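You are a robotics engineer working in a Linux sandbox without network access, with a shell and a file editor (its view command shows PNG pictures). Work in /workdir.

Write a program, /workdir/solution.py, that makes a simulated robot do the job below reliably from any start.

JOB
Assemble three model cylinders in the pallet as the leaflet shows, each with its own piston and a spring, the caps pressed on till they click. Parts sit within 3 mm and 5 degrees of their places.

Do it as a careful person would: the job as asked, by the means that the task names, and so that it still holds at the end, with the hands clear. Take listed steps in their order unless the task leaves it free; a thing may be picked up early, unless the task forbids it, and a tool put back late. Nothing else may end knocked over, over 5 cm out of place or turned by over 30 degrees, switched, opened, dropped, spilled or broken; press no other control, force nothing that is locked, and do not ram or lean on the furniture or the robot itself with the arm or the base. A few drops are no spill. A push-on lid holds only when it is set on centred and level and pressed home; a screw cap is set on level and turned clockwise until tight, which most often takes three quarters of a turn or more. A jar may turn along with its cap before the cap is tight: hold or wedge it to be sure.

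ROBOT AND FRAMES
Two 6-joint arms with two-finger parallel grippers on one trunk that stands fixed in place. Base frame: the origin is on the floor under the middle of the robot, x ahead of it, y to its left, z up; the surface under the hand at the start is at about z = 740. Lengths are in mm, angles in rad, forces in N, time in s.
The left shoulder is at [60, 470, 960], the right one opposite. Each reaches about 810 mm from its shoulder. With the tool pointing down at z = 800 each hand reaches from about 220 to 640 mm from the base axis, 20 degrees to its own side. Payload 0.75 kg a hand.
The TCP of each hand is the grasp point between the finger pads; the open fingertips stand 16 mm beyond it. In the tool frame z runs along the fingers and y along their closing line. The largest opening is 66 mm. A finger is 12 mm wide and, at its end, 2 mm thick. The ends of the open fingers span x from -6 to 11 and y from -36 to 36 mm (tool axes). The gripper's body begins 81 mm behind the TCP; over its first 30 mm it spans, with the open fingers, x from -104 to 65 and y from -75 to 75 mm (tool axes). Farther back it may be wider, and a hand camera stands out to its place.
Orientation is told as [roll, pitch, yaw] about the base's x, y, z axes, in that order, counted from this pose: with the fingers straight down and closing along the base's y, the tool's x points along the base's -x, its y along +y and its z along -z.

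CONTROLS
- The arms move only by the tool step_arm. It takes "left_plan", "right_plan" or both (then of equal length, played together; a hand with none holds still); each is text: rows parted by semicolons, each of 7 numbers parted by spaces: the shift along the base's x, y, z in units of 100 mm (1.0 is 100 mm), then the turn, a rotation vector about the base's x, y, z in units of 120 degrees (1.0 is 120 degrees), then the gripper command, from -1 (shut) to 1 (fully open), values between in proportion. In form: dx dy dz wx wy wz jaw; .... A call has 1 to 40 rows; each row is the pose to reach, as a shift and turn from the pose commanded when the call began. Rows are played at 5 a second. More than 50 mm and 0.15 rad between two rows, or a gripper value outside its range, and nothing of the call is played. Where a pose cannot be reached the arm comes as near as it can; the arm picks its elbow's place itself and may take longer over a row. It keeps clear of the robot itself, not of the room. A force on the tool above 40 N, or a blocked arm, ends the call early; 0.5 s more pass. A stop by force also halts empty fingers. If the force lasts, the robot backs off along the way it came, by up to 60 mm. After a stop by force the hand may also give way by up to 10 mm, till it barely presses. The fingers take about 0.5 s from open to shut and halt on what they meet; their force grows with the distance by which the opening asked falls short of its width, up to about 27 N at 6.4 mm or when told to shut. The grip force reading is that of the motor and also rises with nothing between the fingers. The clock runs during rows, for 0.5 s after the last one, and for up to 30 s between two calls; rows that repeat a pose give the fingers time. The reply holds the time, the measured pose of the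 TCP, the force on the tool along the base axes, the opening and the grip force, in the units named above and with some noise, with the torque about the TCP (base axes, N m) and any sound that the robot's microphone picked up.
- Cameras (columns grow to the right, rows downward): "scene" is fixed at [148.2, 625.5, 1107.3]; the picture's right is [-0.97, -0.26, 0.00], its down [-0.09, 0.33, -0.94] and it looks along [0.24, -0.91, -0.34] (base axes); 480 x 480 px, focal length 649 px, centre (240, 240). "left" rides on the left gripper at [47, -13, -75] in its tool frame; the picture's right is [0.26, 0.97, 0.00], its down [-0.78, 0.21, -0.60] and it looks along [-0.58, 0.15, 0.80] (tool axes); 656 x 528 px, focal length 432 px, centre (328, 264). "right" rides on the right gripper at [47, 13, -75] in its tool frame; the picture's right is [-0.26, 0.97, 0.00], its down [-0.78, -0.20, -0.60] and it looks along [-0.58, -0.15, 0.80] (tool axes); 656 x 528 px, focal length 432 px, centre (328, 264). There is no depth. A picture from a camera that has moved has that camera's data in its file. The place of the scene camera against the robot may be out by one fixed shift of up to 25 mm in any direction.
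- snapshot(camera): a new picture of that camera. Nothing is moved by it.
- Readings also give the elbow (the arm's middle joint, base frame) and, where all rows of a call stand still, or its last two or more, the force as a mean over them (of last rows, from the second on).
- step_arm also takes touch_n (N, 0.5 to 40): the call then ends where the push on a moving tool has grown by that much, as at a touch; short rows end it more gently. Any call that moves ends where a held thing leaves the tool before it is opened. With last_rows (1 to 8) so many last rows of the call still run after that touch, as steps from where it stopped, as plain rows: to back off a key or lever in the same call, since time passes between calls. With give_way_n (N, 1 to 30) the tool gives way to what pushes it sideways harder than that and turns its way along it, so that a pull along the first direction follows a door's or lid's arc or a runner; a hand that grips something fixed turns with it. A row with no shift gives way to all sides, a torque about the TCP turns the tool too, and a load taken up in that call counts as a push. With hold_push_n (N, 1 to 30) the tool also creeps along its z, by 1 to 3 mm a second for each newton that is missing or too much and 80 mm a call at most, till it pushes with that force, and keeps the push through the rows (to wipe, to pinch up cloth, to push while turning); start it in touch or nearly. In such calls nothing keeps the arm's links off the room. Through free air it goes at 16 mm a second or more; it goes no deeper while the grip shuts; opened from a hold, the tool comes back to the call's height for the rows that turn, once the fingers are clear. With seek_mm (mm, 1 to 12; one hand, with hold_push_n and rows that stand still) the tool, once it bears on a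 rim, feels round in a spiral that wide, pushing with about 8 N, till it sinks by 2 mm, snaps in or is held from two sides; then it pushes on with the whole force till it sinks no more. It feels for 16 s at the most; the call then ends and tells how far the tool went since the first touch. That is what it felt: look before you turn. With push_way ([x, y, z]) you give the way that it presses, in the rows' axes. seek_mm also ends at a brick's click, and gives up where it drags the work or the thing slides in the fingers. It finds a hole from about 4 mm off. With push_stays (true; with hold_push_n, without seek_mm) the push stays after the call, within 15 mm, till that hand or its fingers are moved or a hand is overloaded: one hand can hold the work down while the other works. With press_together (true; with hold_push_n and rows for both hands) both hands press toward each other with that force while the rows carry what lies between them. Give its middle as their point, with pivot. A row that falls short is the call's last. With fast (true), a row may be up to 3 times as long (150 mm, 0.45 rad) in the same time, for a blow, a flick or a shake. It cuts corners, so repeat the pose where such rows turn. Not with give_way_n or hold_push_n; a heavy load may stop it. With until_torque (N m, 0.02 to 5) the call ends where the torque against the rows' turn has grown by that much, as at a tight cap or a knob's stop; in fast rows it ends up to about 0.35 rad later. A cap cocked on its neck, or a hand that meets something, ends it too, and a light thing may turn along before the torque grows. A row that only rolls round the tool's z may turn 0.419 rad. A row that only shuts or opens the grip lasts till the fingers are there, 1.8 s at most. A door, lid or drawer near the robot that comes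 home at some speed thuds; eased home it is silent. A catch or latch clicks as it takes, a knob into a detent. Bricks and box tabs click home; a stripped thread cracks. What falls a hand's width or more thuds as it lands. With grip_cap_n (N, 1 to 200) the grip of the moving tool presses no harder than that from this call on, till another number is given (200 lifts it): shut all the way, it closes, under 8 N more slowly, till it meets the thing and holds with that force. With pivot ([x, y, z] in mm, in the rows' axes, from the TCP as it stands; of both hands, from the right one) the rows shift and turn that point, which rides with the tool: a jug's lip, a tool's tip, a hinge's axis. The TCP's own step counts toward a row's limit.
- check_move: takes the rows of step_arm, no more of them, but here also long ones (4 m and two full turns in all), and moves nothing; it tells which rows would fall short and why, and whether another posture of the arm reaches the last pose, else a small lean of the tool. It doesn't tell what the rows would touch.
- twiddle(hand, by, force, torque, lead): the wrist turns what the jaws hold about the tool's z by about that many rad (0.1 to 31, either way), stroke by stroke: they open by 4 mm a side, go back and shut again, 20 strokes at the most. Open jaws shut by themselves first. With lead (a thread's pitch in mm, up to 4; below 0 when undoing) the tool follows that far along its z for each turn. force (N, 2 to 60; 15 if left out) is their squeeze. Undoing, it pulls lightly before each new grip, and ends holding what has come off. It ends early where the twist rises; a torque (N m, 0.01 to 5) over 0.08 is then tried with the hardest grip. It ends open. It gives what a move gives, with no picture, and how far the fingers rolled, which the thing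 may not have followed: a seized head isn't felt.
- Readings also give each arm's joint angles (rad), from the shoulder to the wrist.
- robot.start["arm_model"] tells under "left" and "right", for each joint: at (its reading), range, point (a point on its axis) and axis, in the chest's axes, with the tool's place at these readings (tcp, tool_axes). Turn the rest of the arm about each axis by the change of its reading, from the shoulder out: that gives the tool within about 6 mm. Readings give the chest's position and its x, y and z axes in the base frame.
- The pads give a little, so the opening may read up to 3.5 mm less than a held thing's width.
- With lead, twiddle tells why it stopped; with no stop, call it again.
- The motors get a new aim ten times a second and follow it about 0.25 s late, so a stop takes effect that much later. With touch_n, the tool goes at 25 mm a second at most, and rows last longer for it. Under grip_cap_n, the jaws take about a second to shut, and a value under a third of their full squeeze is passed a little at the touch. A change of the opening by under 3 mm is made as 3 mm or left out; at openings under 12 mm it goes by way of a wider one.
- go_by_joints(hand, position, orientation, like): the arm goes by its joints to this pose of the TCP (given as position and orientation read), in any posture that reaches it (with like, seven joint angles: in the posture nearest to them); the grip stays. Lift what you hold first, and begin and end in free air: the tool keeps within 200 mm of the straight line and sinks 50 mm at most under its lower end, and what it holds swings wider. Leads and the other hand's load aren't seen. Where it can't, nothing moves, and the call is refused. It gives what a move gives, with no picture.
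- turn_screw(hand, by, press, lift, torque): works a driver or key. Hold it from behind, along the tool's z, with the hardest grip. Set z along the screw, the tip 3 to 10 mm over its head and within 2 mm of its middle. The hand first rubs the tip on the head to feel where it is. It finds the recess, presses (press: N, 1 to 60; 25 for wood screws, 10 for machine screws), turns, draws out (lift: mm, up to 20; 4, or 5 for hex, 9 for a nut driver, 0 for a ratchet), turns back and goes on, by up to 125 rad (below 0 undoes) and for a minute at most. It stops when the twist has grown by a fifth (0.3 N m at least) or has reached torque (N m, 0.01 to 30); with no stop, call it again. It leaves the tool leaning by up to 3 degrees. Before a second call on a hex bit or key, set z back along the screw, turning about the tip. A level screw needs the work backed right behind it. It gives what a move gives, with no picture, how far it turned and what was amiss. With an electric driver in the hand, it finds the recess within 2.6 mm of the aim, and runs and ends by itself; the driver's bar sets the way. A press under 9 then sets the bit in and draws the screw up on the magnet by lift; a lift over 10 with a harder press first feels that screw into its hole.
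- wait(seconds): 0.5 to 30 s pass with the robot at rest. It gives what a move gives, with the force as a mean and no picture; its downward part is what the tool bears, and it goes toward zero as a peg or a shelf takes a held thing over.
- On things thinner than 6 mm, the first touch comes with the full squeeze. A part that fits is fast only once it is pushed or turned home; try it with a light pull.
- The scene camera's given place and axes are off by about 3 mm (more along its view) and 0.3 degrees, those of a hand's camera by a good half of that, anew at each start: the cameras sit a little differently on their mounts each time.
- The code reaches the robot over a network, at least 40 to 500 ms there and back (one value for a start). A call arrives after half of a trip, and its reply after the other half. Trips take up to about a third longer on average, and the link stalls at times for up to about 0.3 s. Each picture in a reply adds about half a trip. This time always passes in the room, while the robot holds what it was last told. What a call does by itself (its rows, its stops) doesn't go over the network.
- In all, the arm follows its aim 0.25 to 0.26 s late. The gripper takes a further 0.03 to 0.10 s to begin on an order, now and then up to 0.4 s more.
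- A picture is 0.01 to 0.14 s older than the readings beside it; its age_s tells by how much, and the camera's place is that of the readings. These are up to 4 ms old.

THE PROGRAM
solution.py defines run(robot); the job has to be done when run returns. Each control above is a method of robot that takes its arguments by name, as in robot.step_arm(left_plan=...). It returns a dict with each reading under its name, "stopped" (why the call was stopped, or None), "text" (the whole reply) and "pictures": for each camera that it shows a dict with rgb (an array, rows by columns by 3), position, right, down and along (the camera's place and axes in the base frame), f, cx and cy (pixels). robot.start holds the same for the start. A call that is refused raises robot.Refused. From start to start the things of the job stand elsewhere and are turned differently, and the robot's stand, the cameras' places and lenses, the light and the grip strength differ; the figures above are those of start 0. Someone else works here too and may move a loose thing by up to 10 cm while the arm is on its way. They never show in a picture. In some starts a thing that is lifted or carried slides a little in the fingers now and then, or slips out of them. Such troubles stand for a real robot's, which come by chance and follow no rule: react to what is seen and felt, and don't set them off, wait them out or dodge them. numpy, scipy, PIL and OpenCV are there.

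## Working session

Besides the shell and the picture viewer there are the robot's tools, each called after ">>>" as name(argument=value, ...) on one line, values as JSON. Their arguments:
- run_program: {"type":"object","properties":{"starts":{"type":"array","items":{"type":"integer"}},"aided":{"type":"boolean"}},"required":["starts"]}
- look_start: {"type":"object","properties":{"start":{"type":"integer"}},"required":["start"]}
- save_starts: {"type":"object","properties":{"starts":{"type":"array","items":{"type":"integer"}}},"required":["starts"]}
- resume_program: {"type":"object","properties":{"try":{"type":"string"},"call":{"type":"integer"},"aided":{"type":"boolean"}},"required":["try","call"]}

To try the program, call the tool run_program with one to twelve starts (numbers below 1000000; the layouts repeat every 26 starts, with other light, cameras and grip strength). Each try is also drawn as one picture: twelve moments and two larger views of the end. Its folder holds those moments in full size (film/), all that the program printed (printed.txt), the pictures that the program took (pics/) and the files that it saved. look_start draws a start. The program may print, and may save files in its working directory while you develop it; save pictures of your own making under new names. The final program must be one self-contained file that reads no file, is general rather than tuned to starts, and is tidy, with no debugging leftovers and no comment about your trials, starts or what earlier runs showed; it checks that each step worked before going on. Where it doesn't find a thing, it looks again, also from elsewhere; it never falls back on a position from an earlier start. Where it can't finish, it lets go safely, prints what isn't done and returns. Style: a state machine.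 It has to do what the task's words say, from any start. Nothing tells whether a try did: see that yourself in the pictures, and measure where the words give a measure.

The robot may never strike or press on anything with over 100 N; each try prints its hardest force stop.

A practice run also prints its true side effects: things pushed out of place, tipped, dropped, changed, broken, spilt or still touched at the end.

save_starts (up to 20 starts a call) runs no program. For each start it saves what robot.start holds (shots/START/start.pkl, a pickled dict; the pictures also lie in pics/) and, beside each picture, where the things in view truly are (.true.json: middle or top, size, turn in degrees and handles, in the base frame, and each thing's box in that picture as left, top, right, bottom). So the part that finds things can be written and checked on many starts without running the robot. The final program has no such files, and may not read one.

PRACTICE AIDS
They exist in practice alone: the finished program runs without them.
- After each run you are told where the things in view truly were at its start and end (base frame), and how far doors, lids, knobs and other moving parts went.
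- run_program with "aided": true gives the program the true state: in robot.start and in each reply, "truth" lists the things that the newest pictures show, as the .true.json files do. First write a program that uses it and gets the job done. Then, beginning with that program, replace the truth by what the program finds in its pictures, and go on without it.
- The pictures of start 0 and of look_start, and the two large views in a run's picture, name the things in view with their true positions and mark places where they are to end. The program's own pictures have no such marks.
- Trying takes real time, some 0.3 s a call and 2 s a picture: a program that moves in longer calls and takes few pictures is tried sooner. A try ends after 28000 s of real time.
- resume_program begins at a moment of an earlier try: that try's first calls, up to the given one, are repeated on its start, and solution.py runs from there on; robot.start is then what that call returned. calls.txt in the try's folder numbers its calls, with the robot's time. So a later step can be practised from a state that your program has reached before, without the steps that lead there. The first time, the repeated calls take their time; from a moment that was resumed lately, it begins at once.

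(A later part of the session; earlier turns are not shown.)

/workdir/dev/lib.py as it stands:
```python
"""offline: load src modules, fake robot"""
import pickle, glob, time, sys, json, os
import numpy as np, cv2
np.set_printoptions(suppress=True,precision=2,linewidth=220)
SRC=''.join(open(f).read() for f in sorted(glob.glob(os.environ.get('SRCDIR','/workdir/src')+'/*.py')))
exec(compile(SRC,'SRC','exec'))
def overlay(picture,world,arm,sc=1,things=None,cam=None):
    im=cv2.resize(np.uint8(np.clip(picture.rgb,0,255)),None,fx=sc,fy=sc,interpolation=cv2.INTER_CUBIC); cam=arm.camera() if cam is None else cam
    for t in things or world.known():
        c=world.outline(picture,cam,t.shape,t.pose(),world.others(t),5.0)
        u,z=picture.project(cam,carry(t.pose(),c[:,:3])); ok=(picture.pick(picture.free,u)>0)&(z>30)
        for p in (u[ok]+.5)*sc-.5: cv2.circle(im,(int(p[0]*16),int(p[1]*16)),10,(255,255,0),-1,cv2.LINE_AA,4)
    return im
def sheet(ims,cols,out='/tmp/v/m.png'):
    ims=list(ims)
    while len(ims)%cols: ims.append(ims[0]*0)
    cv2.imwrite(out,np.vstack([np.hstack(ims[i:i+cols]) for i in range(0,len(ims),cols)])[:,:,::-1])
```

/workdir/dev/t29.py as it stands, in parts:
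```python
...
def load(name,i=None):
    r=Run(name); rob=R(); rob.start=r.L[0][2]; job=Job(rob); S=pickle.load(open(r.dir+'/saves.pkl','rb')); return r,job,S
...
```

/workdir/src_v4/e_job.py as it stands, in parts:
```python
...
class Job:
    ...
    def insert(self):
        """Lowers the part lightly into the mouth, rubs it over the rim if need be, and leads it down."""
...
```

```bash
cd /workdir; python3 - <<'E'
import sys; sys.path.insert(0,'dev')
from show import *
for d in sorted(glob.glob('runs/0[12]*')):
    try: L=pickle.load(open(d+'/log.pkl','rb'))
    except Exception: continue
    last={}; out=[]
    for i,c in enumerate(L):
        for t in c[2].get('truth',[]):
            n=t['name']
            if 'tray' in n or 'pallet' in n or 'leaflet' in n or 'basket' in n:
                p=np.array(t['centre'])
                if n in last and np.linalg.norm(p-last[n])>3: out.append((i,n,(p-last[n]).tolist()))
                if n not in last or np.linalg.norm(p-last[n])>3: last[n]=p
    if out: print(d,out)
E
sed -n 1,40p runs/023_start850/log.txt | cut -c1-170; grep -n -A22 "^lift #49" runs/023_start1060/log.txt | cut -c1-170
```

```text
runs/010_start14 [(731, 'shirt basket', [0.0, -1060.0, 0.0]), (751, 'shirt basket', [0.0, 1060.0, 0.0]), (939, 'shirt basket', [0.0, -1060.0, 0.0]), (997, 'shirt basket', [0.0, 1060.0, 0.0])]
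runs/010_start5 [(21, 'shirt basket', [0.0, -1060.0, 0.0]), (62, 'shirt basket', [0.0, 1060.0, 0.0]), (62, 'shirt basket', [0.0, -1060.0, 0.0]), (63, 'shirt basket', [0.0, 1060.0, 0.0]), (63, 'shirt basket', [0.0, -1060.0, 0.0]), (64, 'shirt basket', [0.0, 1060.0, 0.0]), (64, 'shirt basket', [0.0, -1060.0, 0.0]), (65, 'shirt basket', [0.0, 1060.0, 0.0]), (65, 'shirt basket', [0.0, -1060.0, 0.0]), (66, 'shirt basket', [0.0, 1060.0, 0.0]), (66, 'shirt basket', [0.0, -1060.0, 0.0]), (67, 'shirt basket', [0.0, 1060.0, 0.0]), (67, 'shirt basket', [0.0, -1060.0, 0.0]), (68, 'shirt basket', [0.0, 1060.0, 0.0]), (68, 'shirt basket', [0.0, -1060.0, 0.0]), (69, 'shirt basket', [0.0, 1060.0, 0.0]), (69, 'shirt basket', [0.0, -1060.0, 0.0]), (70, 'shirt basket', [0.0, 1060.0, 0.0]), (70, 'shirt basket', [0.0, -1060.0, 0.0]), (71, 'shirt basket', [0.0, 1060.0, 0.0]), (71, 'shirt basket', [0.0, -1060.0, 0.0]), (72, 'shirt basket', [0.0, 1060.0, 0.0]), (72, 'shirt basket', [0.0, -1060.0, 0.0]), (73, 'shirt basket', [0.0, 1060.0, 0.0]), (73, 'shirt basket', [0.0, -1060.0, 0.0]), (74, 'shirt basket', [0.0, 1060.0, 0.0]), (74, 'shirt basket', [0.0, -1060.0, 0.0]), (95, 'shirt basket', [0.0, 1060.0, 0.0]), (96, 'shirt basket', [0.0, -1060.0, 0.0]), (96, 'shirt basket', [0.0, 1060.0, 0.0]), (97, 'shirt basket', [0.0, -1060.0, 0.0]), (97, 'shirt basket', [0.0, 1060.0, 0.0]), (98, 'shirt basket', [0.0, -1060.0, 0.0]), (98, 'shirt basket', [0.0, 1060.0, 0.0]), (99, 'shirt basket', [0.0, -1060.0, 0.0]), (99, 'shirt basket', [0.0, 1060.0, 0.0]), (100, 'shirt basket', [0.0, -1060.0, 0.0]), (100, 'shirt basket', [0.0, 1060.0, 0.0]), (101, 'shirt basket', [0.0, -1060.0, 0.0]), (101, 'shirt basket', [0.0, 1060.0, 0.0]), (102, 'shirt basket', [0.0, -1060.0, 0.0]), (102, 'shirt basket', [0.0, 1060.0,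 0.0]), (103, 'shirt basket', [0.0, -1060.0, 0.0]), (103, 'shirt basket', [0.0, 1060.0, 0.0]), (104, 'shirt basket', [0.0, -1060.0, 0.0]), (104, 'shirt basket', [0.0, 1060.0, 0.0]), (105, 'shirt basket', [0.0, -1060.0, 0.0]), (105, 'shirt basket', [0.0, 1060.0, 0.0]), (106, 'shirt basket', [0.0, -1060.0, 0.0]), (106, 'shirt basket', [0.0, 1060.0, 0.0]), (107, 'shirt basket', [0.0, -1060.0, 0.0]), (107, 'shirt basket', [0.0, 1060.0, 0.0]), (108, 'shirt basket', [0.0, -1060.0, 0.0]), (143, 'shirt basket', [0.0, 1060.0, 0.0]), (194, 'shirt basket', [0.0, -1060.0, 0.0]), (194, 'shirt basket', [0.0, 1060.0, 0.0]), (195, 'shirt basket', [0.0, -1060.0, 0.0]), (195, 'shirt basket', [0.0, 1060.0, 0.0]), (196, 'shirt basket', [0.0, -1060.0, 0.0]), (196, 'shirt basket', [0.0, 1060.0, 0.0]), (197, 'shirt basket', [0.0, -1060.0, 0.0]), (197, 'shirt basket', [0.0, 1060.0, 0.0]), (198, 'shirt basket', [0.0, -1060.0, 0.0]), (198, 'shirt basket', [0.0, 1060.0, 0.0]), (199, 'shirt basket', [0.0, -1060.0, 0.0]), (199, 'shirt basket', [0.0, 1060.0, 0.0]), (200, 'shirt basket', [0.0, -1060.0, 0.0]), (200, 'shirt basket', [0.0, 1060.0, 0.0]), (201, 'shirt basket', [0.0, -1060.0, 0.0]), (201, 'shirt basket', [0.0, 1060.0, 0.0]), (202, 'shirt basket', [0.0, -1060.0, 0.0]), (202, 'shirt basket', [0.0, 1060.0, 0.0]), (203, 'shirt basket', [0.0, -1060.0, 0.0]), (203, 'shirt basket', [0.0, 1060.0, 0.0]), (204, 'shirt basket', [0.0, -1060.0, 0.0]), (204, 'shirt basket', [0.0, 1060.0, 0.0]), (205, 'shirt basket', [0.0, -1060.0, 0.0]), (205, 'shirt basket', [0.0, 1060.0, 0.0]), (206, 'shirt basket', [0.0, -1060.0, 0.0]), (239, 'shirt basket', [0.0, 1060.0, 0.0]), (240, 'shirt basket', [0.0, -1060.0, 0.0]), (240, 'shirt basket', [0.0, 1060.0, 0.0]), (241, 'shirt basket', [0.0, -1060.0, 0.0]), (241, 'shirt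 basket', [0.0, 1060.0, 0.0]), (242, 'shirt basket', [0.0, -1060.0, 0.0]), (242, 'shirt basket', [0.0, 1060.0, 0.0]), (243, 'shirt basket', [0.0, -1060.0, 0.0]), (243, 'shirt basket', [0.0, 1060.0, 0.0]), (244, 'shirt basket', [0.0, -1060.0, 0.0]), (244, 'shirt basket', [0.0, 1060.0, 0.0]), (245, 'shirt basket', [0.0, -1060.0, 0.0]), (245, 'shirt basket', [0.0, 1060.0, 0.0]), (246, 'shirt basket', [0.0, -1060.0, 0.0]), (246, 'shirt basket', [0.0, 1060.0, 0.0]), (247, 'shirt basket', [0.0, -1060.0, 0.0]), (247, 'shirt basket', [0.0, 1060.0, 0.0]), (248, 'shirt basket', [0.0, -1060.0, 0.0]), (248, 'shirt basket', [0.0, 1060.0, 0.0]), (249, 'shirt basket', [0.0, -1060.0, 0.0]), (249, 'shirt basket', [0.0, 1060.0, 0.0]), (250, 'shirt basket', [0.0, -1060.0, 0.0]), (250, 'shirt basket', [0.0, 1060.0, 0.0]), (251, 'shirt basket', [0.0, -1060.0, 0.0]), (251, 'shirt basket', [0.0, 1060.0, 0.0]), (252, 'shirt basket', [0.0, -1060.0, 0.0]), (340, 'shirt basket', [0.0, 1060.0, 0.0]), (341, 'shirt basket', [0.0, -1060.0, 0.0]), (341, 'shirt basket', [0.0, 1060.0, 0.0]), (342, 'shirt basket', [0.0, -1060.0, 0.0]), (343, 'shirt basket', [0.0, 1060.0, 0.0]), (343, 'shirt basket', [0.0, -1060.0, 0.0]), (344, 'shirt basket', [0.0, 1060.0, 0.0]), (344, 'shirt basket', [0.0, -1060.0, 0.0]), (345, 'shirt basket', [0.0, 1060.0, 0.0]), (345, 'shirt basket', [0.0, -1060.0, 0.0]), (346, 'shirt basket', [0.0, 1060.0, 0.0]), (346, 'shirt basket', [0.0, -1060.0, 0.0]), (347, 'shirt basket', [0.0, 1060.0, 0.0]), (347, 'shirt basket', [0.0, -1060.0, 0.0]), (348, 'shirt basket', [0.0, 1060.0, 0.0]), (348, 'shirt basket', [0.0, -1060.0, 0.0]), (349, 'shirt basket', [0.0, 1060.0, 0.0]), (349, 'shirt basket', [0.0, -1060.0, 0.0]), (383, 'shirt basket', [0.0, 1060.0, 0.0]), (383, 'shirt basket', [0.0, -1060.0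, 0.0]), (384, 'shirt basket', [0.0, 1060.0, 0.0]), (384, 'shirt basket', [0.0, -1060.0, 0.0]), (385, 'shirt basket', [0.0, 1060.0, 0.0]), (426, 'shirt basket', [0.0, -1060.0, 0.0]), (427, 'shirt basket', [0.0, 1060.0, 0.0]), (428, 'shirt basket', [0.0, -1060.0, 0.0]), (429, 'shirt basket', [0.0, 1060.0, 0.0]), (429, 'shirt basket', [0.0, -1060.0, 0.0]), (430, 'shirt basket', [0.0, 1060.0, 0.0]), (430, 'shirt basket', [0.0, -1060.0, 0.0]), (431, 'shirt basket', [0.0, 1060.0, 0.0]), (431, 'shirt basket', [0.0, -1060.0, 0.0]), (432, 'shirt basket', [0.0, 1060.0, 0.0]), (432, 'shirt basket', [0.0, -1060.0, 0.0]), (433, 'shirt basket', [0.0, 1060.0, 0.0]), (433, 'shirt basket', [0.0, -1060.0, 0.0]), (434, 'shirt basket', [0.0, 1060.0, 0.0]), (434, 'shirt basket', [0.0, -1060.0, 0.0]), (435, 'shirt basket', [0.0, 1060.0, 0.0]), (435, 'shirt basket', [0.0, -1060.0, 0.0]), (436, 'shirt basket', [0.0, 1060.0, 0.0]), (436, 'shirt basket', [0.0, -1060.0, 0.0]), (437, 'shirt basket', [0.0, 1060.0, 0.0]), (437, 'shirt basket', [0.0, -1060.0, 0.0]), (438, 'shirt basket', [0.0, 1060.0, 0.0]), (438, 'shirt basket', [0.0, -1060.0, 0.0]), (491, 'shirt basket', [0.0, 1060.0, 0.0]), (491, 'shirt basket', [0.0, -1060.0, 0.0]), (492, 'shirt basket', [0.0, 1060.0, 0.0]), (498, 'shirt basket', [0.0, -1060.0, 0.0]), (499, 'shirt basket', [0.0, 1060.0, 0.0]), (536, 'shirt basket', [0.0, -1060.0, 0.0]), (537, 'shirt basket', [0.0, 1060.0, 0.0]), (537, 'shirt basket', [0.0, -1060.0, 0.0]), (538, 'shirt basket', [0.0, 1060.0, 0.0]), (538, 'shirt basket', [0.0, -1060.0, 0.0]), (539, 'shirt basket', [0.0, 1060.0, 0.0]), (539, 'shirt basket', [0.0, -1060.0, 0.0]), (540, 'shirt basket', [0.0, 1060.0, 0.0]), (540, 'shirt basket', [0.0, -1060.0, 0.0]), (541, 'shirt basket', [0.0, 1060.0, 0.0]), (541, 'shirt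 basket', [0.0, -1060.0, 0.0]), (542, 'shirt basket', [0.0, 1060.0, 0.0]), (542, 'shirt basket', [0.0, -1060.0, 0.0]), (543, 'shirt basket', [0.0, 1060.0, 0.0]), (543, 'shirt basket', [0.0, -1060.0, 0.0]), (544, 'shirt basket', [0.0, 1060.0, 0.0]), (544, 'shirt basket', [0.0, -1060.0, 0.0]), (545, 'shirt basket', [0.0, 1060.0, 0.0]), (545, 'shirt basket', [0.0, -1060.0, 0.0]), (546, 'shirt basket', [0.0, 1060.0, 0.0]), (546, 'shirt basket', [0.0, -1060.0, 0.0]), (547, 'shirt basket', [0.0, 1060.0, 0.0]), (547, 'shirt basket', [0.0, -1060.0, 0.0]), (548, 'shirt basket', [0.0, 1060.0, 0.0]), (578, 'shirt basket', [0.0, -1060.0, 0.0]), (578, 'shirt basket', [0.0, 1060.0, 0.0]), (579, 'shirt basket', [0.0, -1060.0, 0.0]), (579, 'shirt basket', [0.0, 1060.0, 0.0]), (580, 'shirt basket', [0.0, -1060.0, 0.0]), (580, 'shirt basket', [0.0, 1060.0, 0.0]), (581, 'shirt basket', [0.0, -1060.0, 0.0]), (581, 'shirt basket', [0.0, 1060.0, 0.0]), (582, 'shirt basket', [0.0, -1060.0, 0.0]), (582, 'shirt basket', [0.0, 1060.0, 0.0]), (583, 'shirt basket', [0.0, -1060.0, 0.0]), (583, 'shirt basket', [0.0, 1060.0, 0.0]), (584, 'shirt basket', [0.0, -1060.0, 0.0]), (584, 'shirt basket', [0.0, 1060.0, 0.0]), (585, 'shirt basket', [0.0, -1060.0, 0.0]), (585, 'shirt basket', [0.0, 1060.0, 0.0]), (586, 'shirt basket', [0.0, -1060.0, 0.0]), (586, 'shirt basket', [0.0, 1060.0, 0.0]), (587, 'shirt basket', [0.0, -1060.0, 0.0]), (587, 'shirt basket', [0.0, 1060.0, 0.0]), (588, 'shirt basket', [0.0, -1060.0, 0.0]), (588, 'shirt basket', [0.0, 1060.0, 0.0]), (589, 'shirt basket', [0.0, -1060.0, 0.0]), (589, 'shirt basket', [0.0, 1060.0, 0.0]), (590, 'shirt basket', [0.0, -1060.0, 0.0]), (590, 'shirt basket', [0.0, 1060.0, 0.0]), (645, 'shirt basket', [0.0, -1060.0, 0.0]), (646, 'shirt basket', [0.0, 1060.0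, 0.0]), (646, 'shirt basket', [0.0, -1060.0, 0.0]), (647, 'shirt basket', [0.0, 1060.0, 0.0]), (647, 'shirt basket', [0.0, -1060.0, 0.0]), (648, 'shirt basket', [0.0, 1060.0, 0.0]), (648, 'shirt basket', [0.0, -1060.0, 0.0]), (649, 'shirt basket', [0.0, 1060.0, 0.0]), (649, 'shirt basket', [0.0, -1060.0, 0.0]), (650, 'shirt basket', [0.0, 1060.0, 0.0]), (650, 'shirt basket', [0.0, -1060.0, 0.0]), (651, 'shirt basket', [0.0, 1060.0, 0.0]), (651, 'shirt basket', [0.0, -1060.0, 0.0]), (652, 'shirt basket', [0.0, 1060.0, 0.0]), (652, 'shirt basket', [0.0, -1060.0, 0.0]), (653, 'shirt basket', [0.0, 1060.0, 0.0]), (653, 'shirt basket', [0.0, -1060.0, 0.0]), (654, 'shirt basket', [0.0, 1060.0, 0.0]), (654, 'shirt basket', [0.0, -1060.0, 0.0]), (655, 'shirt basket', [0.0, 1060.0, 0.0]), (655, 'shirt basket', [0.0, -1060.0, 0.0]), (656, 'shirt basket', [0.0, 1060.0, 0.0]), (656, 'shirt basket', [0.0, -1060.0, 0.0]), (657, 'shirt basket', [0.0, 1060.0, 0.0]), (703, 'shirt basket', [0.0, -1060.0, 0.0])]
runs/012_start10 [(609, 'shirt basket', [0.0, -1060.0, 0.0]), (642, 'shirt basket', [0.0, 1060.0, 0.0])]
runs/012_start14 [(263, 'shirt basket', [0.0, -1060.0, 0.0]), (264, 'shirt basket', [0.0, 1060.0, 0.0]), (309, 'shirt basket', [0.0, -1060.0, 0.0]), (311, 'shirt basket', [0.0, 1060.0, 0.0]), (538, 'shirt basket', [0.0, -1060.0, 0.0]), (607, 'shirt basket', [0.0, 1060.0, 0.0]), (607, 'shirt basket', [0.0, -1060.0, 0.0])]
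runs/012_start2 [(21, 'shirt basket', [0.0, -1060.0, 0.0]), (61, 'shirt basket', [0.0, 1060.0, 0.0]), (61, 'shirt basket', [0.0, -1060.0, 0.0]), (62, 'shirt basket', [0.0, 1060.0, 0.0]), (62, 'shirt basket', [0.0, -1060.0, 0.0]), (63, 'shirt basket', [0.0, 1060.0, 0.0]), (63, 'shirt basket', [0.0, -1060.0, 0.0]), (64, 'shirt basket', [0.0, 1060.0, 0.0]), (64, 'shirt basket', [0.0, -1060.0, 0.0]), (65, 'shirt basket', [0.0, 1060.0, 0.0]), (65, 'shirt basket', [0.0, -1060.0, 0.0]), (66, 'shirt basket', [0.0, 1060.0, 0.0]), (66, 'shirt basket', [0.0, -1060.0, 0.0]), (67, 'shirt basket', [0.0, 1060.0, 0.0]), (67, 'shirt basket', [0.0, -1060.0, 0.0]), (68, 'shirt basket', [0.0, 1060.0, 0.0]), (68, 'shirt basket', [0.0, -1060.0, 0.0]), (69, 'shirt basket', [0.0, 1060.0, 0.0]), (69, 'shirt basket', [0.0, -1060.0, 0.0]), (102, 'shirt basket', [0.0, 1060.0, 0.0]), (103, 'shirt basket', [0.0, -1060.0, 0.0]), (103, 'shirt basket', [0.0, 1060.0, 0.0]), (104, 'shirt basket', [0.0, -1060.0, 0.0]), (104, 'shirt basket', [0.0, 1060.0, 0.0]), (105, 'shirt basket', [0.0, -1060.0, 0.0]), (105, 'shirt basket', [0.0, 1060.0, 0.0]), (106, 'shirt basket', [0.0, -1060.0, 0.0]), (106, 'shirt basket', [0.0, 1060.0, 0.0]), (107, 'shirt basket', [0.0, -1060.0, 0.0]), (107, 'shirt basket', [0.0, 1060.0, 0.0]), (108, 'shirt basket', [0.0, -1060.0, 0.0]), (108, 'shirt basket', [0.0, 1060.0, 0.0]), (109, 'shirt basket', [0.0, -1060.0, 0.0]), (109, 'shirt basket', [0.0, 1060.0, 0.0]), (110, 'shirt basket', [0.0, -1060.0, 0.0]), (110, 'shirt basket', [0.0, 1060.0, 0.0]), (111, 'shirt basket', [0.0, -1060.0, 0.0]), (111, 'shirt basket', [0.0, 1060.0, 0.0]), (112, 'shirt basket', [0.0, -1060.0, 0.0]), (122, 'shirt basket', [0.0, 1060.0, 0.0]), (168, 'shirt basket', [0.0, -1060.0, 0.0]), (168, 'shirt basket',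 [0.0, 1060.0, 0.0]), (169, 'shirt basket', [0.0, -1060.0, 0.0]), (169, 'shirt basket', [0.0, 1060.0, 0.0]), (170, 'shirt basket', [0.0, -1060.0, 0.0]), (170, 'shirt basket', [0.0, 1060.0, 0.0]), (171, 'shirt basket', [0.0, -1060.0, 0.0]), (171, 'shirt basket', [0.0, 1060.0, 0.0]), (172, 'shirt basket', [0.0, -1060.0, 0.0]), (172, 'shirt basket', [0.0, 1060.0, 0.0]), (173, 'shirt basket', [0.0, -1060.0, 0.0]), (173, 'shirt basket', [0.0, 1060.0, 0.0]), (174, 'shirt basket', [0.0, -1060.0, 0.0]), (174, 'shirt basket', [0.0, 1060.0, 0.0]), (175, 'shirt basket', [0.0, -1060.0, 0.0]), (175, 'shirt basket', [0.0, 1060.0, 0.0]), (176, 'shirt basket', [0.0, -1060.0, 0.0]), (211, 'shirt basket', [0.0, 1060.0, 0.0]), (211, 'shirt basket', [0.0, -1060.0, 0.0]), (212, 'shirt basket', [0.0, 1060.0, 0.0]), (264, 'shirt basket', [0.0, -1060.0, 0.0]), (265, 'shirt basket', [0.0, 1060.0, 0.0]), (265, 'shirt basket', [0.0, -1060.0, 0.0]), (266, 'shirt basket', [0.0, 1060.0, 0.0]), (266, 'shirt basket', [0.0, -1060.0, 0.0]), (267, 'shirt basket', [0.0, 1060.0, 0.0]), (267, 'shirt basket', [0.0, -1060.0, 0.0]), (268, 'shirt basket', [0.0, 1060.0, 0.0]), (268, 'shirt basket', [0.0, -1060.0, 0.0]), (269, 'shirt basket', [0.0, 1060.0, 0.0]), (269, 'shirt basket', [0.0, -1060.0, 0.0]), (270, 'shirt basket', [0.0, 1060.0, 0.0]), (270, 'shirt basket', [0.0, -1060.0, 0.0]), (271, 'shirt basket', [0.0, 1060.0, 0.0]), (271, 'shirt basket', [0.0, -1060.0, 0.0]), (272, 'shirt basket', [0.0, 1060.0, 0.0]), (272, 'shirt basket', [0.0, -1060.0, 0.0]), (273, 'shirt basket', [0.0, 1060.0, 0.0]), (273, 'shirt basket', [0.0, -1060.0, 0.0]), (274, 'shirt basket', [0.0, 1060.0, 0.0]), (274, 'shirt basket', [0.0, -1060.0, 0.0]), (285, 'shirt basket', [0.0, 1060.0, 0.0]), (544, 'shirt basket', [0.0, -1060.0, 0.0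]), (576, 'shirt basket', [0.0, 1060.0, 0.0]), (576, 'shirt basket', [0.0, -1060.0, 0.0])]
runs/012_start21 [(21, 'shirt basket', [0.0, -1060.0, 0.0]), (60, 'shirt basket', [0.0, 1060.0, 0.0]), (60, 'shirt basket', [0.0, -1060.0, 0.0]), (61, 'shirt basket', [0.0, 1060.0, 0.0]), (61, 'shirt basket', [0.0, -1060.0, 0.0]), (62, 'shirt basket', [0.0, 1060.0, 0.0]), (62, 'shirt basket', [0.0, -1060.0, 0.0]), (63, 'shirt basket', [0.0, 1060.0, 0.0]), (63, 'shirt basket', [0.0, -1060.0, 0.0]), (64, 'shirt basket', [0.0, 1060.0, 0.0]), (64, 'shirt basket', [0.0, -1060.0, 0.0]), (65, 'shirt basket', [0.0, 1060.0, 0.0]), (65, 'shirt basket', [0.0, -1060.0, 0.0]), (66, 'shirt basket', [0.0, 1060.0, 0.0]), (66, 'shirt basket', [0.0, -1060.0, 0.0]), (67, 'shirt basket', [0.0, 1060.0, 0.0]), (67, 'shirt basket', [0.0, -1060.0, 0.0]), (68, 'shirt basket', [0.0, 1060.0, 0.0]), (68, 'shirt basket', [0.0, -1060.0, 0.0]), (79, 'shirt basket', [0.0, 1060.0, 0.0]), (163, 'shirt basket', [0.0, -1060.0, 0.0]), (164, 'shirt basket', [0.0, 1060.0, 0.0]), (164, 'shirt basket', [0.0, -1060.0, 0.0]), (165, 'shirt basket', [0.0, 1060.0, 0.0]), (165, 'shirt basket', [0.0, -1060.0, 0.0]), (166, 'shirt basket', [0.0, 1060.0, 0.0]), (166, 'shirt basket', [0.0, -1060.0, 0.0]), (167, 'shirt basket', [0.0, 1060.0, 0.0]), (167, 'shirt basket', [0.0, -1060.0, 0.0]), (168, 'shirt basket', [0.0, 1060.0, 0.0]), (168, 'shirt basket', [0.0, -1060.0, 0.0]), (169, 'shirt basket', [0.0, 1060.0, 0.0]), (169, 'shirt basket', [0.0, -1060.0, 0.0]), (170, 'shirt basket', [0.0, 1060.0, 0.0]), (170, 'shirt basket', [0.0, -1060.0, 0.0]), (204, 'shirt basket', [0.0, 1060.0, 0.0]), (204, 'shirt basket', [0.0, -1060.0, 0.0]), (205, 'shirt basket', [0.0, 1060.0, 0.0]), (308, 'shirt basket', [0.0, -1060.0, 0.0]), (319, 'shirt basket',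 [0.0, 1060.0, 0.0]), (350, 'shirt basket', [0.0, -1060.0, 0.0]), (351, 'shirt basket', [0.0, 1060.0, 0.0]), (352, 'shirt basket', [0.0, -1060.0, 0.0]), (353, 'shirt basket', [0.0, 1060.0, 0.0]), (353, 'shirt basket', [0.0, -1060.0, 0.0]), (354, 'shirt basket', [0.0, 1060.0, 0.0]), (354, 'shirt basket', [0.0, -1060.0, 0.0]), (355, 'shirt basket', [0.0, 1060.0, 0.0]), (355, 'shirt basket', [0.0, -1060.0, 0.0]), (356, 'shirt basket', [0.0, 1060.0, 0.0]), (356, 'shirt basket', [0.0, -1060.0, 0.0]), (357, 'shirt basket', [0.0, 1060.0, 0.0]), (357, 'shirt basket', [0.0, -1060.0, 0.0]), (358, 'shirt basket', [0.0, 1060.0, 0.0]), (358, 'shirt basket', [0.0, -1060.0, 0.0]), (359, 'shirt basket', [0.0, 1060.0, 0.0]), (359, 'shirt basket', [0.0, -1060.0, 0.0]), (360, 'shirt basket', [0.0, 1060.0, 0.0]), (415, 'shirt basket', [0.0, -1060.0, 0.0]), (416, 'shirt basket', [0.0, 1060.0, 0.0]), (416, 'shirt basket', [0.0, -1060.0, 0.0]), (417, 'shirt basket', [0.0, 1060.0, 0.0]), (417, 'shirt basket', [0.0, -1060.0, 0.0]), (418, 'shirt basket', [0.0, 1060.0, 0.0]), (418, 'shirt basket', [0.0, -1060.0, 0.0]), (419, 'shirt basket', [0.0, 1060.0, 0.0]), (419, 'shirt basket', [0.0, -1060.0, 0.0]), (420, 'shirt basket', [0.0, 1060.0, 0.0]), (420, 'shirt basket', [0.0, -1060.0, 0.0]), (421, 'shirt basket', [0.0, 1060.0, 0.0]), (421, 'shirt basket', [0.0, -1060.0, 0.0]), (422, 'shirt basket', [0.0, 1060.0, 0.0]), (422, 'shirt basket', [0.0, -1060.0, 0.0]), (423, 'shirt basket', [0.0, 1060.0, 0.0]), (423, 'shirt basket', [0.0, -1060.0, 0.0]), (424, 'shirt basket', [0.0, 1060.0, 0.0]), (424, 'shirt basket', [0.0, -1060.0, 0.0]), (425, 'shirt basket', [0.0, 1060.0, 0.0]), (460, 'shirt basket', [0.0, -1060.0, 0.0]), (461, 'shirt basket', [0.0, 1060.0, 0.0]), (461, 'shirt basket', [0.0, -1060.0, 0.0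]), (462, 'shirt basket', [0.0, 1060.0, 0.0]), (462, 'shirt basket', [0.0, -1060.0, 0.0]), (463, 'shirt basket', [0.0, 1060.0, 0.0]), (463, 'shirt basket', [0.0, -1060.0, 0.0]), (464, 'shirt basket', [0.0, 1060.0, 0.0]), (464, 'shirt basket', [0.0, -1060.0, 0.0]), (465, 'shirt basket', [0.0, 1060.0, 0.0]), (465, 'shirt basket', [0.0, -1060.0, 0.0]), (466, 'shirt basket', [0.0, 1060.0, 0.0]), (466, 'shirt basket', [0.0, -1060.0, 0.0]), (467, 'shirt basket', [0.0, 1060.0, 0.0]), (467, 'shirt basket', [0.0, -1060.0, 0.0]), (468, 'shirt basket', [0.0, 1060.0, 0.0]), (468, 'shirt basket', [0.0, -1060.0, 0.0]), (469, 'shirt basket', [0.0, 1060.0, 0.0]), (501, 'shirt basket', [0.0, -1060.0, 0.0]), (502, 'shirt basket', [0.0, 1060.0, 0.0]), (502, 'shirt basket', [0.0, -1060.0, 0.0]), (503, 'shirt basket', [0.0, 1060.0, 0.0]), (503, 'shirt basket', [0.0, -1060.0, 0.0]), (504, 'shirt basket', [0.0, 1060.0, 0.0]), (504, 'shirt basket', [0.0, -1060.0, 0.0]), (505, 'shirt basket', [0.0, 1060.0, 0.0]), (505, 'shirt basket', [0.0, -1060.0, 0.0]), (506, 'shirt basket', [0.0, 1060.0, 0.0]), (506, 'shirt basket', [0.0, -1060.0, 0.0]), (507, 'shirt basket', [0.0, 1060.0, 0.0]), (507, 'shirt basket', [0.0, -1060.0, 0.0]), (508, 'shirt basket', [0.0, 1060.0, 0.0]), (508, 'shirt basket', [0.0, -1060.0, 0.0]), (509, 'shirt basket', [0.0, 1060.0, 0.0]), (509, 'shirt basket', [0.0, -1060.0, 0.0]), (510, 'shirt basket', [0.0, 1060.0, 0.0]), (510, 'shirt basket', [0.0, -1060.0, 0.0]), (511, 'shirt basket', [0.0, 1060.0, 0.0]), (511, 'shirt basket', [0.0, -1060.0, 0.0]), (512, 'shirt basket', [0.0, 1060.0, 0.0]), (537, 'shirt basket', [0.0, -1060.0, 0.0]), (538, 'shirt basket', [0.0, 1060.0, 0.0]), (538, 'shirt basket', [0.0, -1060.0, 0.0]), (539, 'shirt basket', [0.0, 1060.0, 0.0]), (539, 'shirt basket',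 [0.0, -1060.0, 0.0]), (540, 'shirt basket', [0.0, 1060.0, 0.0]), (540, 'shirt basket', [0.0, -1060.0, 0.0]), (541, 'shirt basket', [0.0, 1060.0, 0.0]), (541, 'shirt basket', [0.0, -1060.0, 0.0]), (542, 'shirt basket', [0.0, 1060.0, 0.0]), (542, 'shirt basket', [0.0, -1060.0, 0.0]), (543, 'shirt basket', [0.0, 1060.0, 0.0]), (543, 'shirt basket', [0.0, -1060.0, 0.0]), (544, 'shirt basket', [0.0, 1060.0, 0.0]), (544, 'shirt basket', [0.0, -1060.0, 0.0]), (545, 'shirt basket', [0.0, 1060.0, 0.0]), (545, 'shirt basket', [0.0, -1060.0, 0.0]), (546, 'shirt basket', [0.0, 1060.0, 0.0]), (546, 'shirt basket', [0.0, -1060.0, 0.0]), (547, 'shirt basket', [0.0, 1060.0, 0.0]), (547, 'shirt basket', [0.0, -1060.0, 0.0]), (548, 'shirt basket', [0.0, 1060.0, 0.0]), (575, 'shirt basket', [0.0, -1060.0, 0.0])]
< truncated lines 7-38 >
... 'shirt basket', [0.0, 1060.0, 0.0]), (352, 'shirt basket', [0.0, -1060.0, 0.0]), (352, 'shirt basket', [0.0, 1060.0, 0.0]), (353, 'shirt basket', [0.0, -1060.0, 0.0]), (353, 'shirt basket', [0.0, 1060.0, 0.0]), (379, 'shirt basket', [0.0, -1060.0, 0.0]), (379, 'shirt basket', [0.0, 1060.0, 0.0]), (380, 'shirt basket', [0.0, -1060.0, 0.0]), (380, 'shirt basket', [0.0, 1060.0, 0.0]), (381, 'shirt basket', [0.0, -1060.0, 0.0]), (381, 'shirt basket', [0.0, 1060.0, 0.0]), (382, 'shirt basket', [0.0, -1060.0, 0.0]), (382, 'shirt basket', [0.0, 1060.0, 0.0]), (383, 'shirt basket', [0.0, -1060.0, 0.0]), (383, 'shirt basket', [0.0, 1060.0, 0.0]), (384, 'shirt basket', [0.0, -1060.0, 0.0]), (384, 'shirt basket', [0.0, 1060.0, 0.0]), (385, 'shirt basket', [0.0, -1060.0, 0.0]), (385, 'shirt basket', [0.0, 1060.0, 0.0]), (386, 'shirt basket', [0.0, -1060.0, 0.0]), (386, 'shirt basket', [0.0, 1060.0, 0.0]), (387, 'green parts tray', [-3.0, -1.0, 0.0]), (387, 'shirt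 basket', [0.0, -1060.0, 0.0]), (387, 'shirt basket', [0.0, 1060.0, 0.0]), (388, 'shirt basket', [0.0, -1060.0, 0.0]), (388, 'shirt basket', [0.0, 1060.0, 0.0]), (413, 'shirt basket', [0.0, -1060.0, 0.0])]
runs/023_start850 [(67, 'shirt basket', [0.0, -1060.0, 0.0]), (68, 'shirt basket', [0.0, 1060.0, 0.0]), (69, 'shirt basket', [0.0, -1060.0, 0.0]), (70, 'shirt basket', [0.0, 1060.0, 0.0]), (70, 'shirt basket', [0.0, -1060.0, 0.0]), (71, 'shirt basket', [0.0, 1060.0, 0.0]), (71, 'shirt basket', [0.0, -1060.0, 0.0]), (72, 'shirt basket', [0.0, 1060.0, 0.0]), (72, 'shirt basket', [0.0, -1060.0, 0.0]), (75, 'shirt basket', [0.0, 1060.0, 0.0]), (75, 'shirt basket', [0.0, -1060.0, 0.0]), (76, 'shirt basket', [0.0, 1060.0, 0.0]), (76, 'shirt basket', [0.0, -1060.0, 0.0]), (77, 'shirt basket', [0.0, 1060.0, 0.0]), (77, 'shirt basket', [0.0, -1060.0, 0.0]), (94, 'shirt basket', [0.0, 1060.0, 0.0]), (180, 'shirt basket', [0.0, -1060.0, 0.0]), (202, 'shirt basket', [0.0, 1060.0, 0.0]), (224, 'shirt basket', [0.0, -1060.0, 0.0])]
runs/023_start955 [(21, 'shirt basket', [0.0, -1060.0, 0.0]), (47, 'shirt basket', [0.0, 1060.0, 0.0]), (48, 'shirt basket', [0.0, -1060.0, 0.0]), (48, 'shirt basket', [0.0, 1060.0, 0.0]), (49, 'shirt basket', [0.0, -1060.0, 0.0]), (49, 'shirt basket', [0.0, 1060.0, 0.0]), (50, 'shirt basket', [0.0, -1060.0, 0.0]), (50, 'shirt basket', [0.0, 1060.0, 0.0]), (51, 'shirt basket', [0.0, -1060.0, 0.0]), (51, 'shirt basket', [0.0, 1060.0, 0.0]), (52, 'shirt basket', [0.0, -1060.0, 0.0]), (52, 'shirt basket', [0.0, 1060.0, 0.0]), (53, 'shirt basket', [0.0, -1060.0, 0.0]), (53, 'shirt basket', [0.0, 1060.0, 0.0]), (54, 'shirt basket', [0.0, -1060.0, 0.0]), (54, 'shirt basket', [0.0, 1060.0, 0.0]), (55, 'shirt basket', [0.0, -1060.0, 0.0]), (55, 'shirt basket', [0.0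, 1060.0, 0.0]), (56, 'shirt basket', [0.0, -1060.0, 0.0]), (56, 'shirt basket', [0.0, 1060.0, 0.0]), (57, 'shirt basket', [0.0, -1060.0, 0.0]), (57, 'shirt basket', [0.0, 1060.0, 0.0]), (58, 'shirt basket', [0.0, -1060.0, 0.0]), (68, 'shirt basket', [0.0, 1060.0, 0.0]), (93, 'shirt basket', [0.0, -1060.0, 0.0]), (94, 'shirt basket', [0.0, 1060.0, 0.0]), (94, 'shirt basket', [0.0, -1060.0, 0.0]), (95, 'shirt basket', [0.0, 1060.0, 0.0]), (95, 'shirt basket', [0.0, -1060.0, 0.0]), (96, 'shirt basket', [0.0, 1060.0, 0.0]), (96, 'shirt basket', [0.0, -1060.0, 0.0]), (97, 'shirt basket', [0.0, 1060.0, 0.0]), (97, 'shirt basket', [0.0, -1060.0, 0.0]), (98, 'shirt basket', [0.0, 1060.0, 0.0]), (98, 'shirt basket', [0.0, -1060.0, 0.0]), (99, 'shirt basket', [0.0, 1060.0, 0.0]), (99, 'shirt basket', [0.0, -1060.0, 0.0]), (100, 'shirt basket', [0.0, 1060.0, 0.0]), (100, 'shirt basket', [0.0, -1060.0, 0.0]), (101, 'shirt basket', [0.0, 1060.0, 0.0]), (101, 'shirt basket', [0.0, -1060.0, 0.0]), (118, 'shirt basket', [0.0, 1060.0, 0.0]), (118, 'shirt basket', [0.0, -1060.0, 0.0]), (119, 'shirt basket', [0.0, 1060.0, 0.0]), (149, 'shirt basket', [0.0, -1060.0, 0.0]), (150, 'shirt basket', [0.0, 1060.0, 0.0]), (151, 'shirt basket', [0.0, -1060.0, 0.0]), (151, 'shirt basket', [0.0, 1060.0, 0.0]), (152, 'shirt basket', [0.0, -1060.0, 0.0]), (152, 'shirt basket', [0.0, 1060.0, 0.0]), (153, 'shirt basket', [0.0, -1060.0, 0.0]), (153, 'shirt basket', [0.0, 1060.0, 0.0]), (154, 'shirt basket', [0.0, -1060.0, 0.0]), (154, 'shirt basket', [0.0, 1060.0, 0.0]), (155, 'shirt basket', [0.0, -1060.0, 0.0]), (155, 'shirt basket', [0.0, 1060.0, 0.0]), (156, 'shirt basket', [0.0, -1060.0, 0.0]), (156, 'shirt basket', [0.0, 1060.0, 0.0]), (157, 'shirt basket', [0.0, -1060.0, 0.0]), (157, 'shirt basket',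 [0.0, 1060.0, 0.0]), (158, 'shirt basket', [0.0, -1060.0, 0.0]), (158, 'shirt basket', [0.0, 1060.0, 0.0]), (159, 'shirt basket', [0.0, -1060.0, 0.0]), (169, 'shirt basket', [0.0, 1060.0, 0.0]), (193, 'shirt basket', [0.0, -1060.0, 0.0]), (194, 'shirt basket', [0.0, 1060.0, 0.0]), (194, 'shirt basket', [0.0, -1060.0, 0.0]), (195, 'shirt basket', [0.0, 1060.0, 0.0]), (195, 'shirt basket', [0.0, -1060.0, 0.0]), (196, 'shirt basket', [0.0, 1060.0, 0.0]), (196, 'shirt basket', [0.0, -1060.0, 0.0]), (197, 'shirt basket', [0.0, 1060.0, 0.0]), (197, 'shirt basket', [0.0, -1060.0, 0.0]), (198, 'shirt basket', [0.0, 1060.0, 0.0]), (198, 'shirt basket', [0.0, -1060.0, 0.0]), (199, 'shirt basket', [0.0, 1060.0, 0.0]), (199, 'shirt basket', [0.0, -1060.0, 0.0]), (200, 'shirt basket', [0.0, 1060.0, 0.0]), (200, 'shirt basket', [0.0, -1060.0, 0.0]), (201, 'shirt basket', [0.0, 1060.0, 0.0]), (201, 'shirt basket', [0.0, -1060.0, 0.0]), (214, 'shirt basket', [0.0, 1060.0, 0.0]), (214, 'shirt basket', [0.0, -1060.0, 0.0]), (215, 'shirt basket', [0.0, 1060.0, 0.0]), (215, 'shirt basket', [0.0, -1060.0, 0.0]), (235, 'shirt basket', [0.0, 1060.0, 0.0]), (238, 'shirt basket', [0.0, -1060.0, 0.0]), (248, 'shirt basket', [0.0, 1060.0, 0.0]), (260, 'shirt basket', [0.0, -1060.0, 0.0]), (292, 'shirt basket', [0.0, 1060.0, 0.0]), (314, 'shirt basket', [0.0, -1060.0, 0.0]), (336, 'shirt basket', [0.0, 1060.0, 0.0]), (350, 'shirt basket', [0.0, -1060.0, 0.0]), (360, 'shirt basket', [0.0, 1060.0, 0.0]), (382, 'shirt basket', [0.0, -1060.0, 0.0])]
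survey #0 t=0 
   look #3 l n0 gap 66.1 
   look #6 l n1 gap 66.1 
   look #8 l n6 gap 66.1 
   look #11 r n0 gap 66.1 
   look #14 r n1 gap 66.1 
   look #16 r n6 gap 66.1 
find_pallet #16 t=69 
   look #18 r n3 gap 66.1 
choose #18 t=74 
plan #18 t=74 red body
approach #18 t=74 right lean 15 open 52 aside None sl0
   look #20 r n5 gap 66.1 part s0.86 a0.81 host s-1.00 a-1.00 d[ -8.7 -10.7   0.    0.   -0. ]
pick #20 t=83 
   look #23 r n4 gap 51.9 part s0.82 a0.77 host s-1.00 a-1.00 d[ 0.3  0.4  0.   0.  -0. ]
   ease #24 err [1.4 0.3 0.5] F2 
lift #26 t=110 
   look #28 r n2 gap 38.6 part s0.72 a0.73 host s-1.00 a-1.00 d[-0.1  0.1  0.3 -0.1 -0.1] off[ 26.8 124.9  25.8] sl0.4
   same 0.73 0.73 (0.52 0.51)
bring #28 t=112 
   look #30 r n2 gap 38.6 part s0.72 a0.76 host s0.30 a0.83 d[-0.1 -0.   0.2 -0.1 -0.1] off[-1.4 -1.1 51.1] sl0.3
   same 0.73 0.73 (0.54 0.55)
align #30 t=118 
   look #33 r n2 gap 38.6 part s0.72 a0.74 host s0.28 a0.84 d[-0.  -0.   0.1  0.   0. ] off[-0.3  0.5 29.3] sl0.1
   same 0.71 0.72 (0.51 0.51)
insert #33 t=128 
   glide #34 err [ 0.  -0.6  1.4] F1  off[-0.  -0.7 20.4] sl0.2
   ease #35 err [ 0.  -0.7  1.6] F2  off[ 0.1 -0.8 15.1] sl0.1
release #35 t=139 
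verify #38 t=145 
   look #39 r n3 gap 65.8 part s0.83 a0.81 host s0.45 a0.77 d[-0.2 -0.4 -0.1  0.1 -0. ] off[-0.2 -0.4 14.9] sl0.2
   same 0.84 0.83 (0.57 0.56)
choose #39 t=145 
plan #39 t=145 silver body
approach #39 t=145 right lean 20 open 52 aside None sl0
   look #41 r n4 gap 65.8 part s0.72 a0.77 host s-1.00 a-1.00 d[ 0.1  0.1  0.   0.  -0. ]
pick #41 t=150 
   look #44 r n4 gap 51.6 part s0.73 a0.73 host s-1.00 a-1.00 d[ 0.3  0.3  0.   0.  -0. ]
   ease #45 err [0.4 1.1 0.4] F5 
lift #48 t=184 
42:lift #49 t=197 
43-   look #51 l n3 gap 39.0 part s0.62 a0.62 host s-1.00 a-1.00 d[ 0.3  0.1  0.3 -0.1  0.4] off[ 22.7 311.3  29.7] sl0.6 RELOC* 0.34>0.75
44-   same 0.66 0.69 (0.49 0.51)
45-bring #51 t=199 
46-   look #53 l n3 gap 39.0 part s0.60 a0.63 host s0.16 a-1.00 d[ 0.  -0.   0.2  0.2 -0.2] off[ 0.6  2.3 53.9] sl0.3 RELOC 0.26>0.36
47-   same 0.62 0.62 (0.50 0.50)
48-   SETBACK #53 bring silver body: the pallet is not to be seen
49-   look #55 l n7 gap 39.0 part s0.66 a0.67 host s-1.00 a-1.00 d[ 0.   0.   0.  -0.1  0.1] off[  1.4   0.2 137.3] sl0.2
50-bring #55 t=214 
51-   look #57 l n3 gap 39.0 part s0.62 a0.62 host s0.16 a-1.00 d[-0.1 -0.   0.1  0.1 -0.1] off[ 2.6  0.6 52.9] sl0.2 RELOC 0.32>0.32
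52-   same 0.62 0.62 (0.51 0.51)
53-   SETBACK #57 bring silver body: the pallet is not to be seen
54-   look #59 l n7 gap 39.0 part s0.66 a0.65 host s-1.00 a-1.00 d[ 0.   0.  -0.  -0.1  0. ] off[  1.6  -0.9 142.4] sl0.1
55-bring #59 t=225 
56-   look #61 l n3 gap 39.0 part s0.60 a0.60 host s0.16 a-1.00 d[-0. -0.  0.  0. -0.] off[ 0.1  0.  53. ] sl0.3 RELOC 0.27>0.36
57-   same 0.60 0.60 (0.50 0.50)
58-   SETBACK #61 bring silver body: the pallet is not to be seen
59-   look #63 l n6 gap 39.0 part s0.67 a0.65 host s-1.00 a-1.00 d[ 0.  0. -0. -0.  0.] off[  0.8  -0.7 141.8] sl0.5
60-bring #63 t=236 
61-   look #65 l n3 gap 39.0 part s0.61 a0.64 host s0.16 a-1.00 d[-0.  -0.   0.1  0.  -0. ] off[ 1.8 -0.2 53.4] sl0.2 RELOC 0.34>0.31
62-   same 0.62 0.61 (0.50 0.49)
63-   SETBACK #65 bring silver body: the pallet is not to be seen
64-   look #67 l n7 gap 39.0 part s0.71 a0.67 host s-1.00 a-1.00 d[ 0.  0. -0. -0.  0.] off[  0.7  -1.1 148.2] sl0.7 RELOC* 0.33>0.77
```

```bash
cd /workdir; python3 dev/show.py 023_start1060 2 0 760 53 55 53r 18
```

```text
(no output)
```

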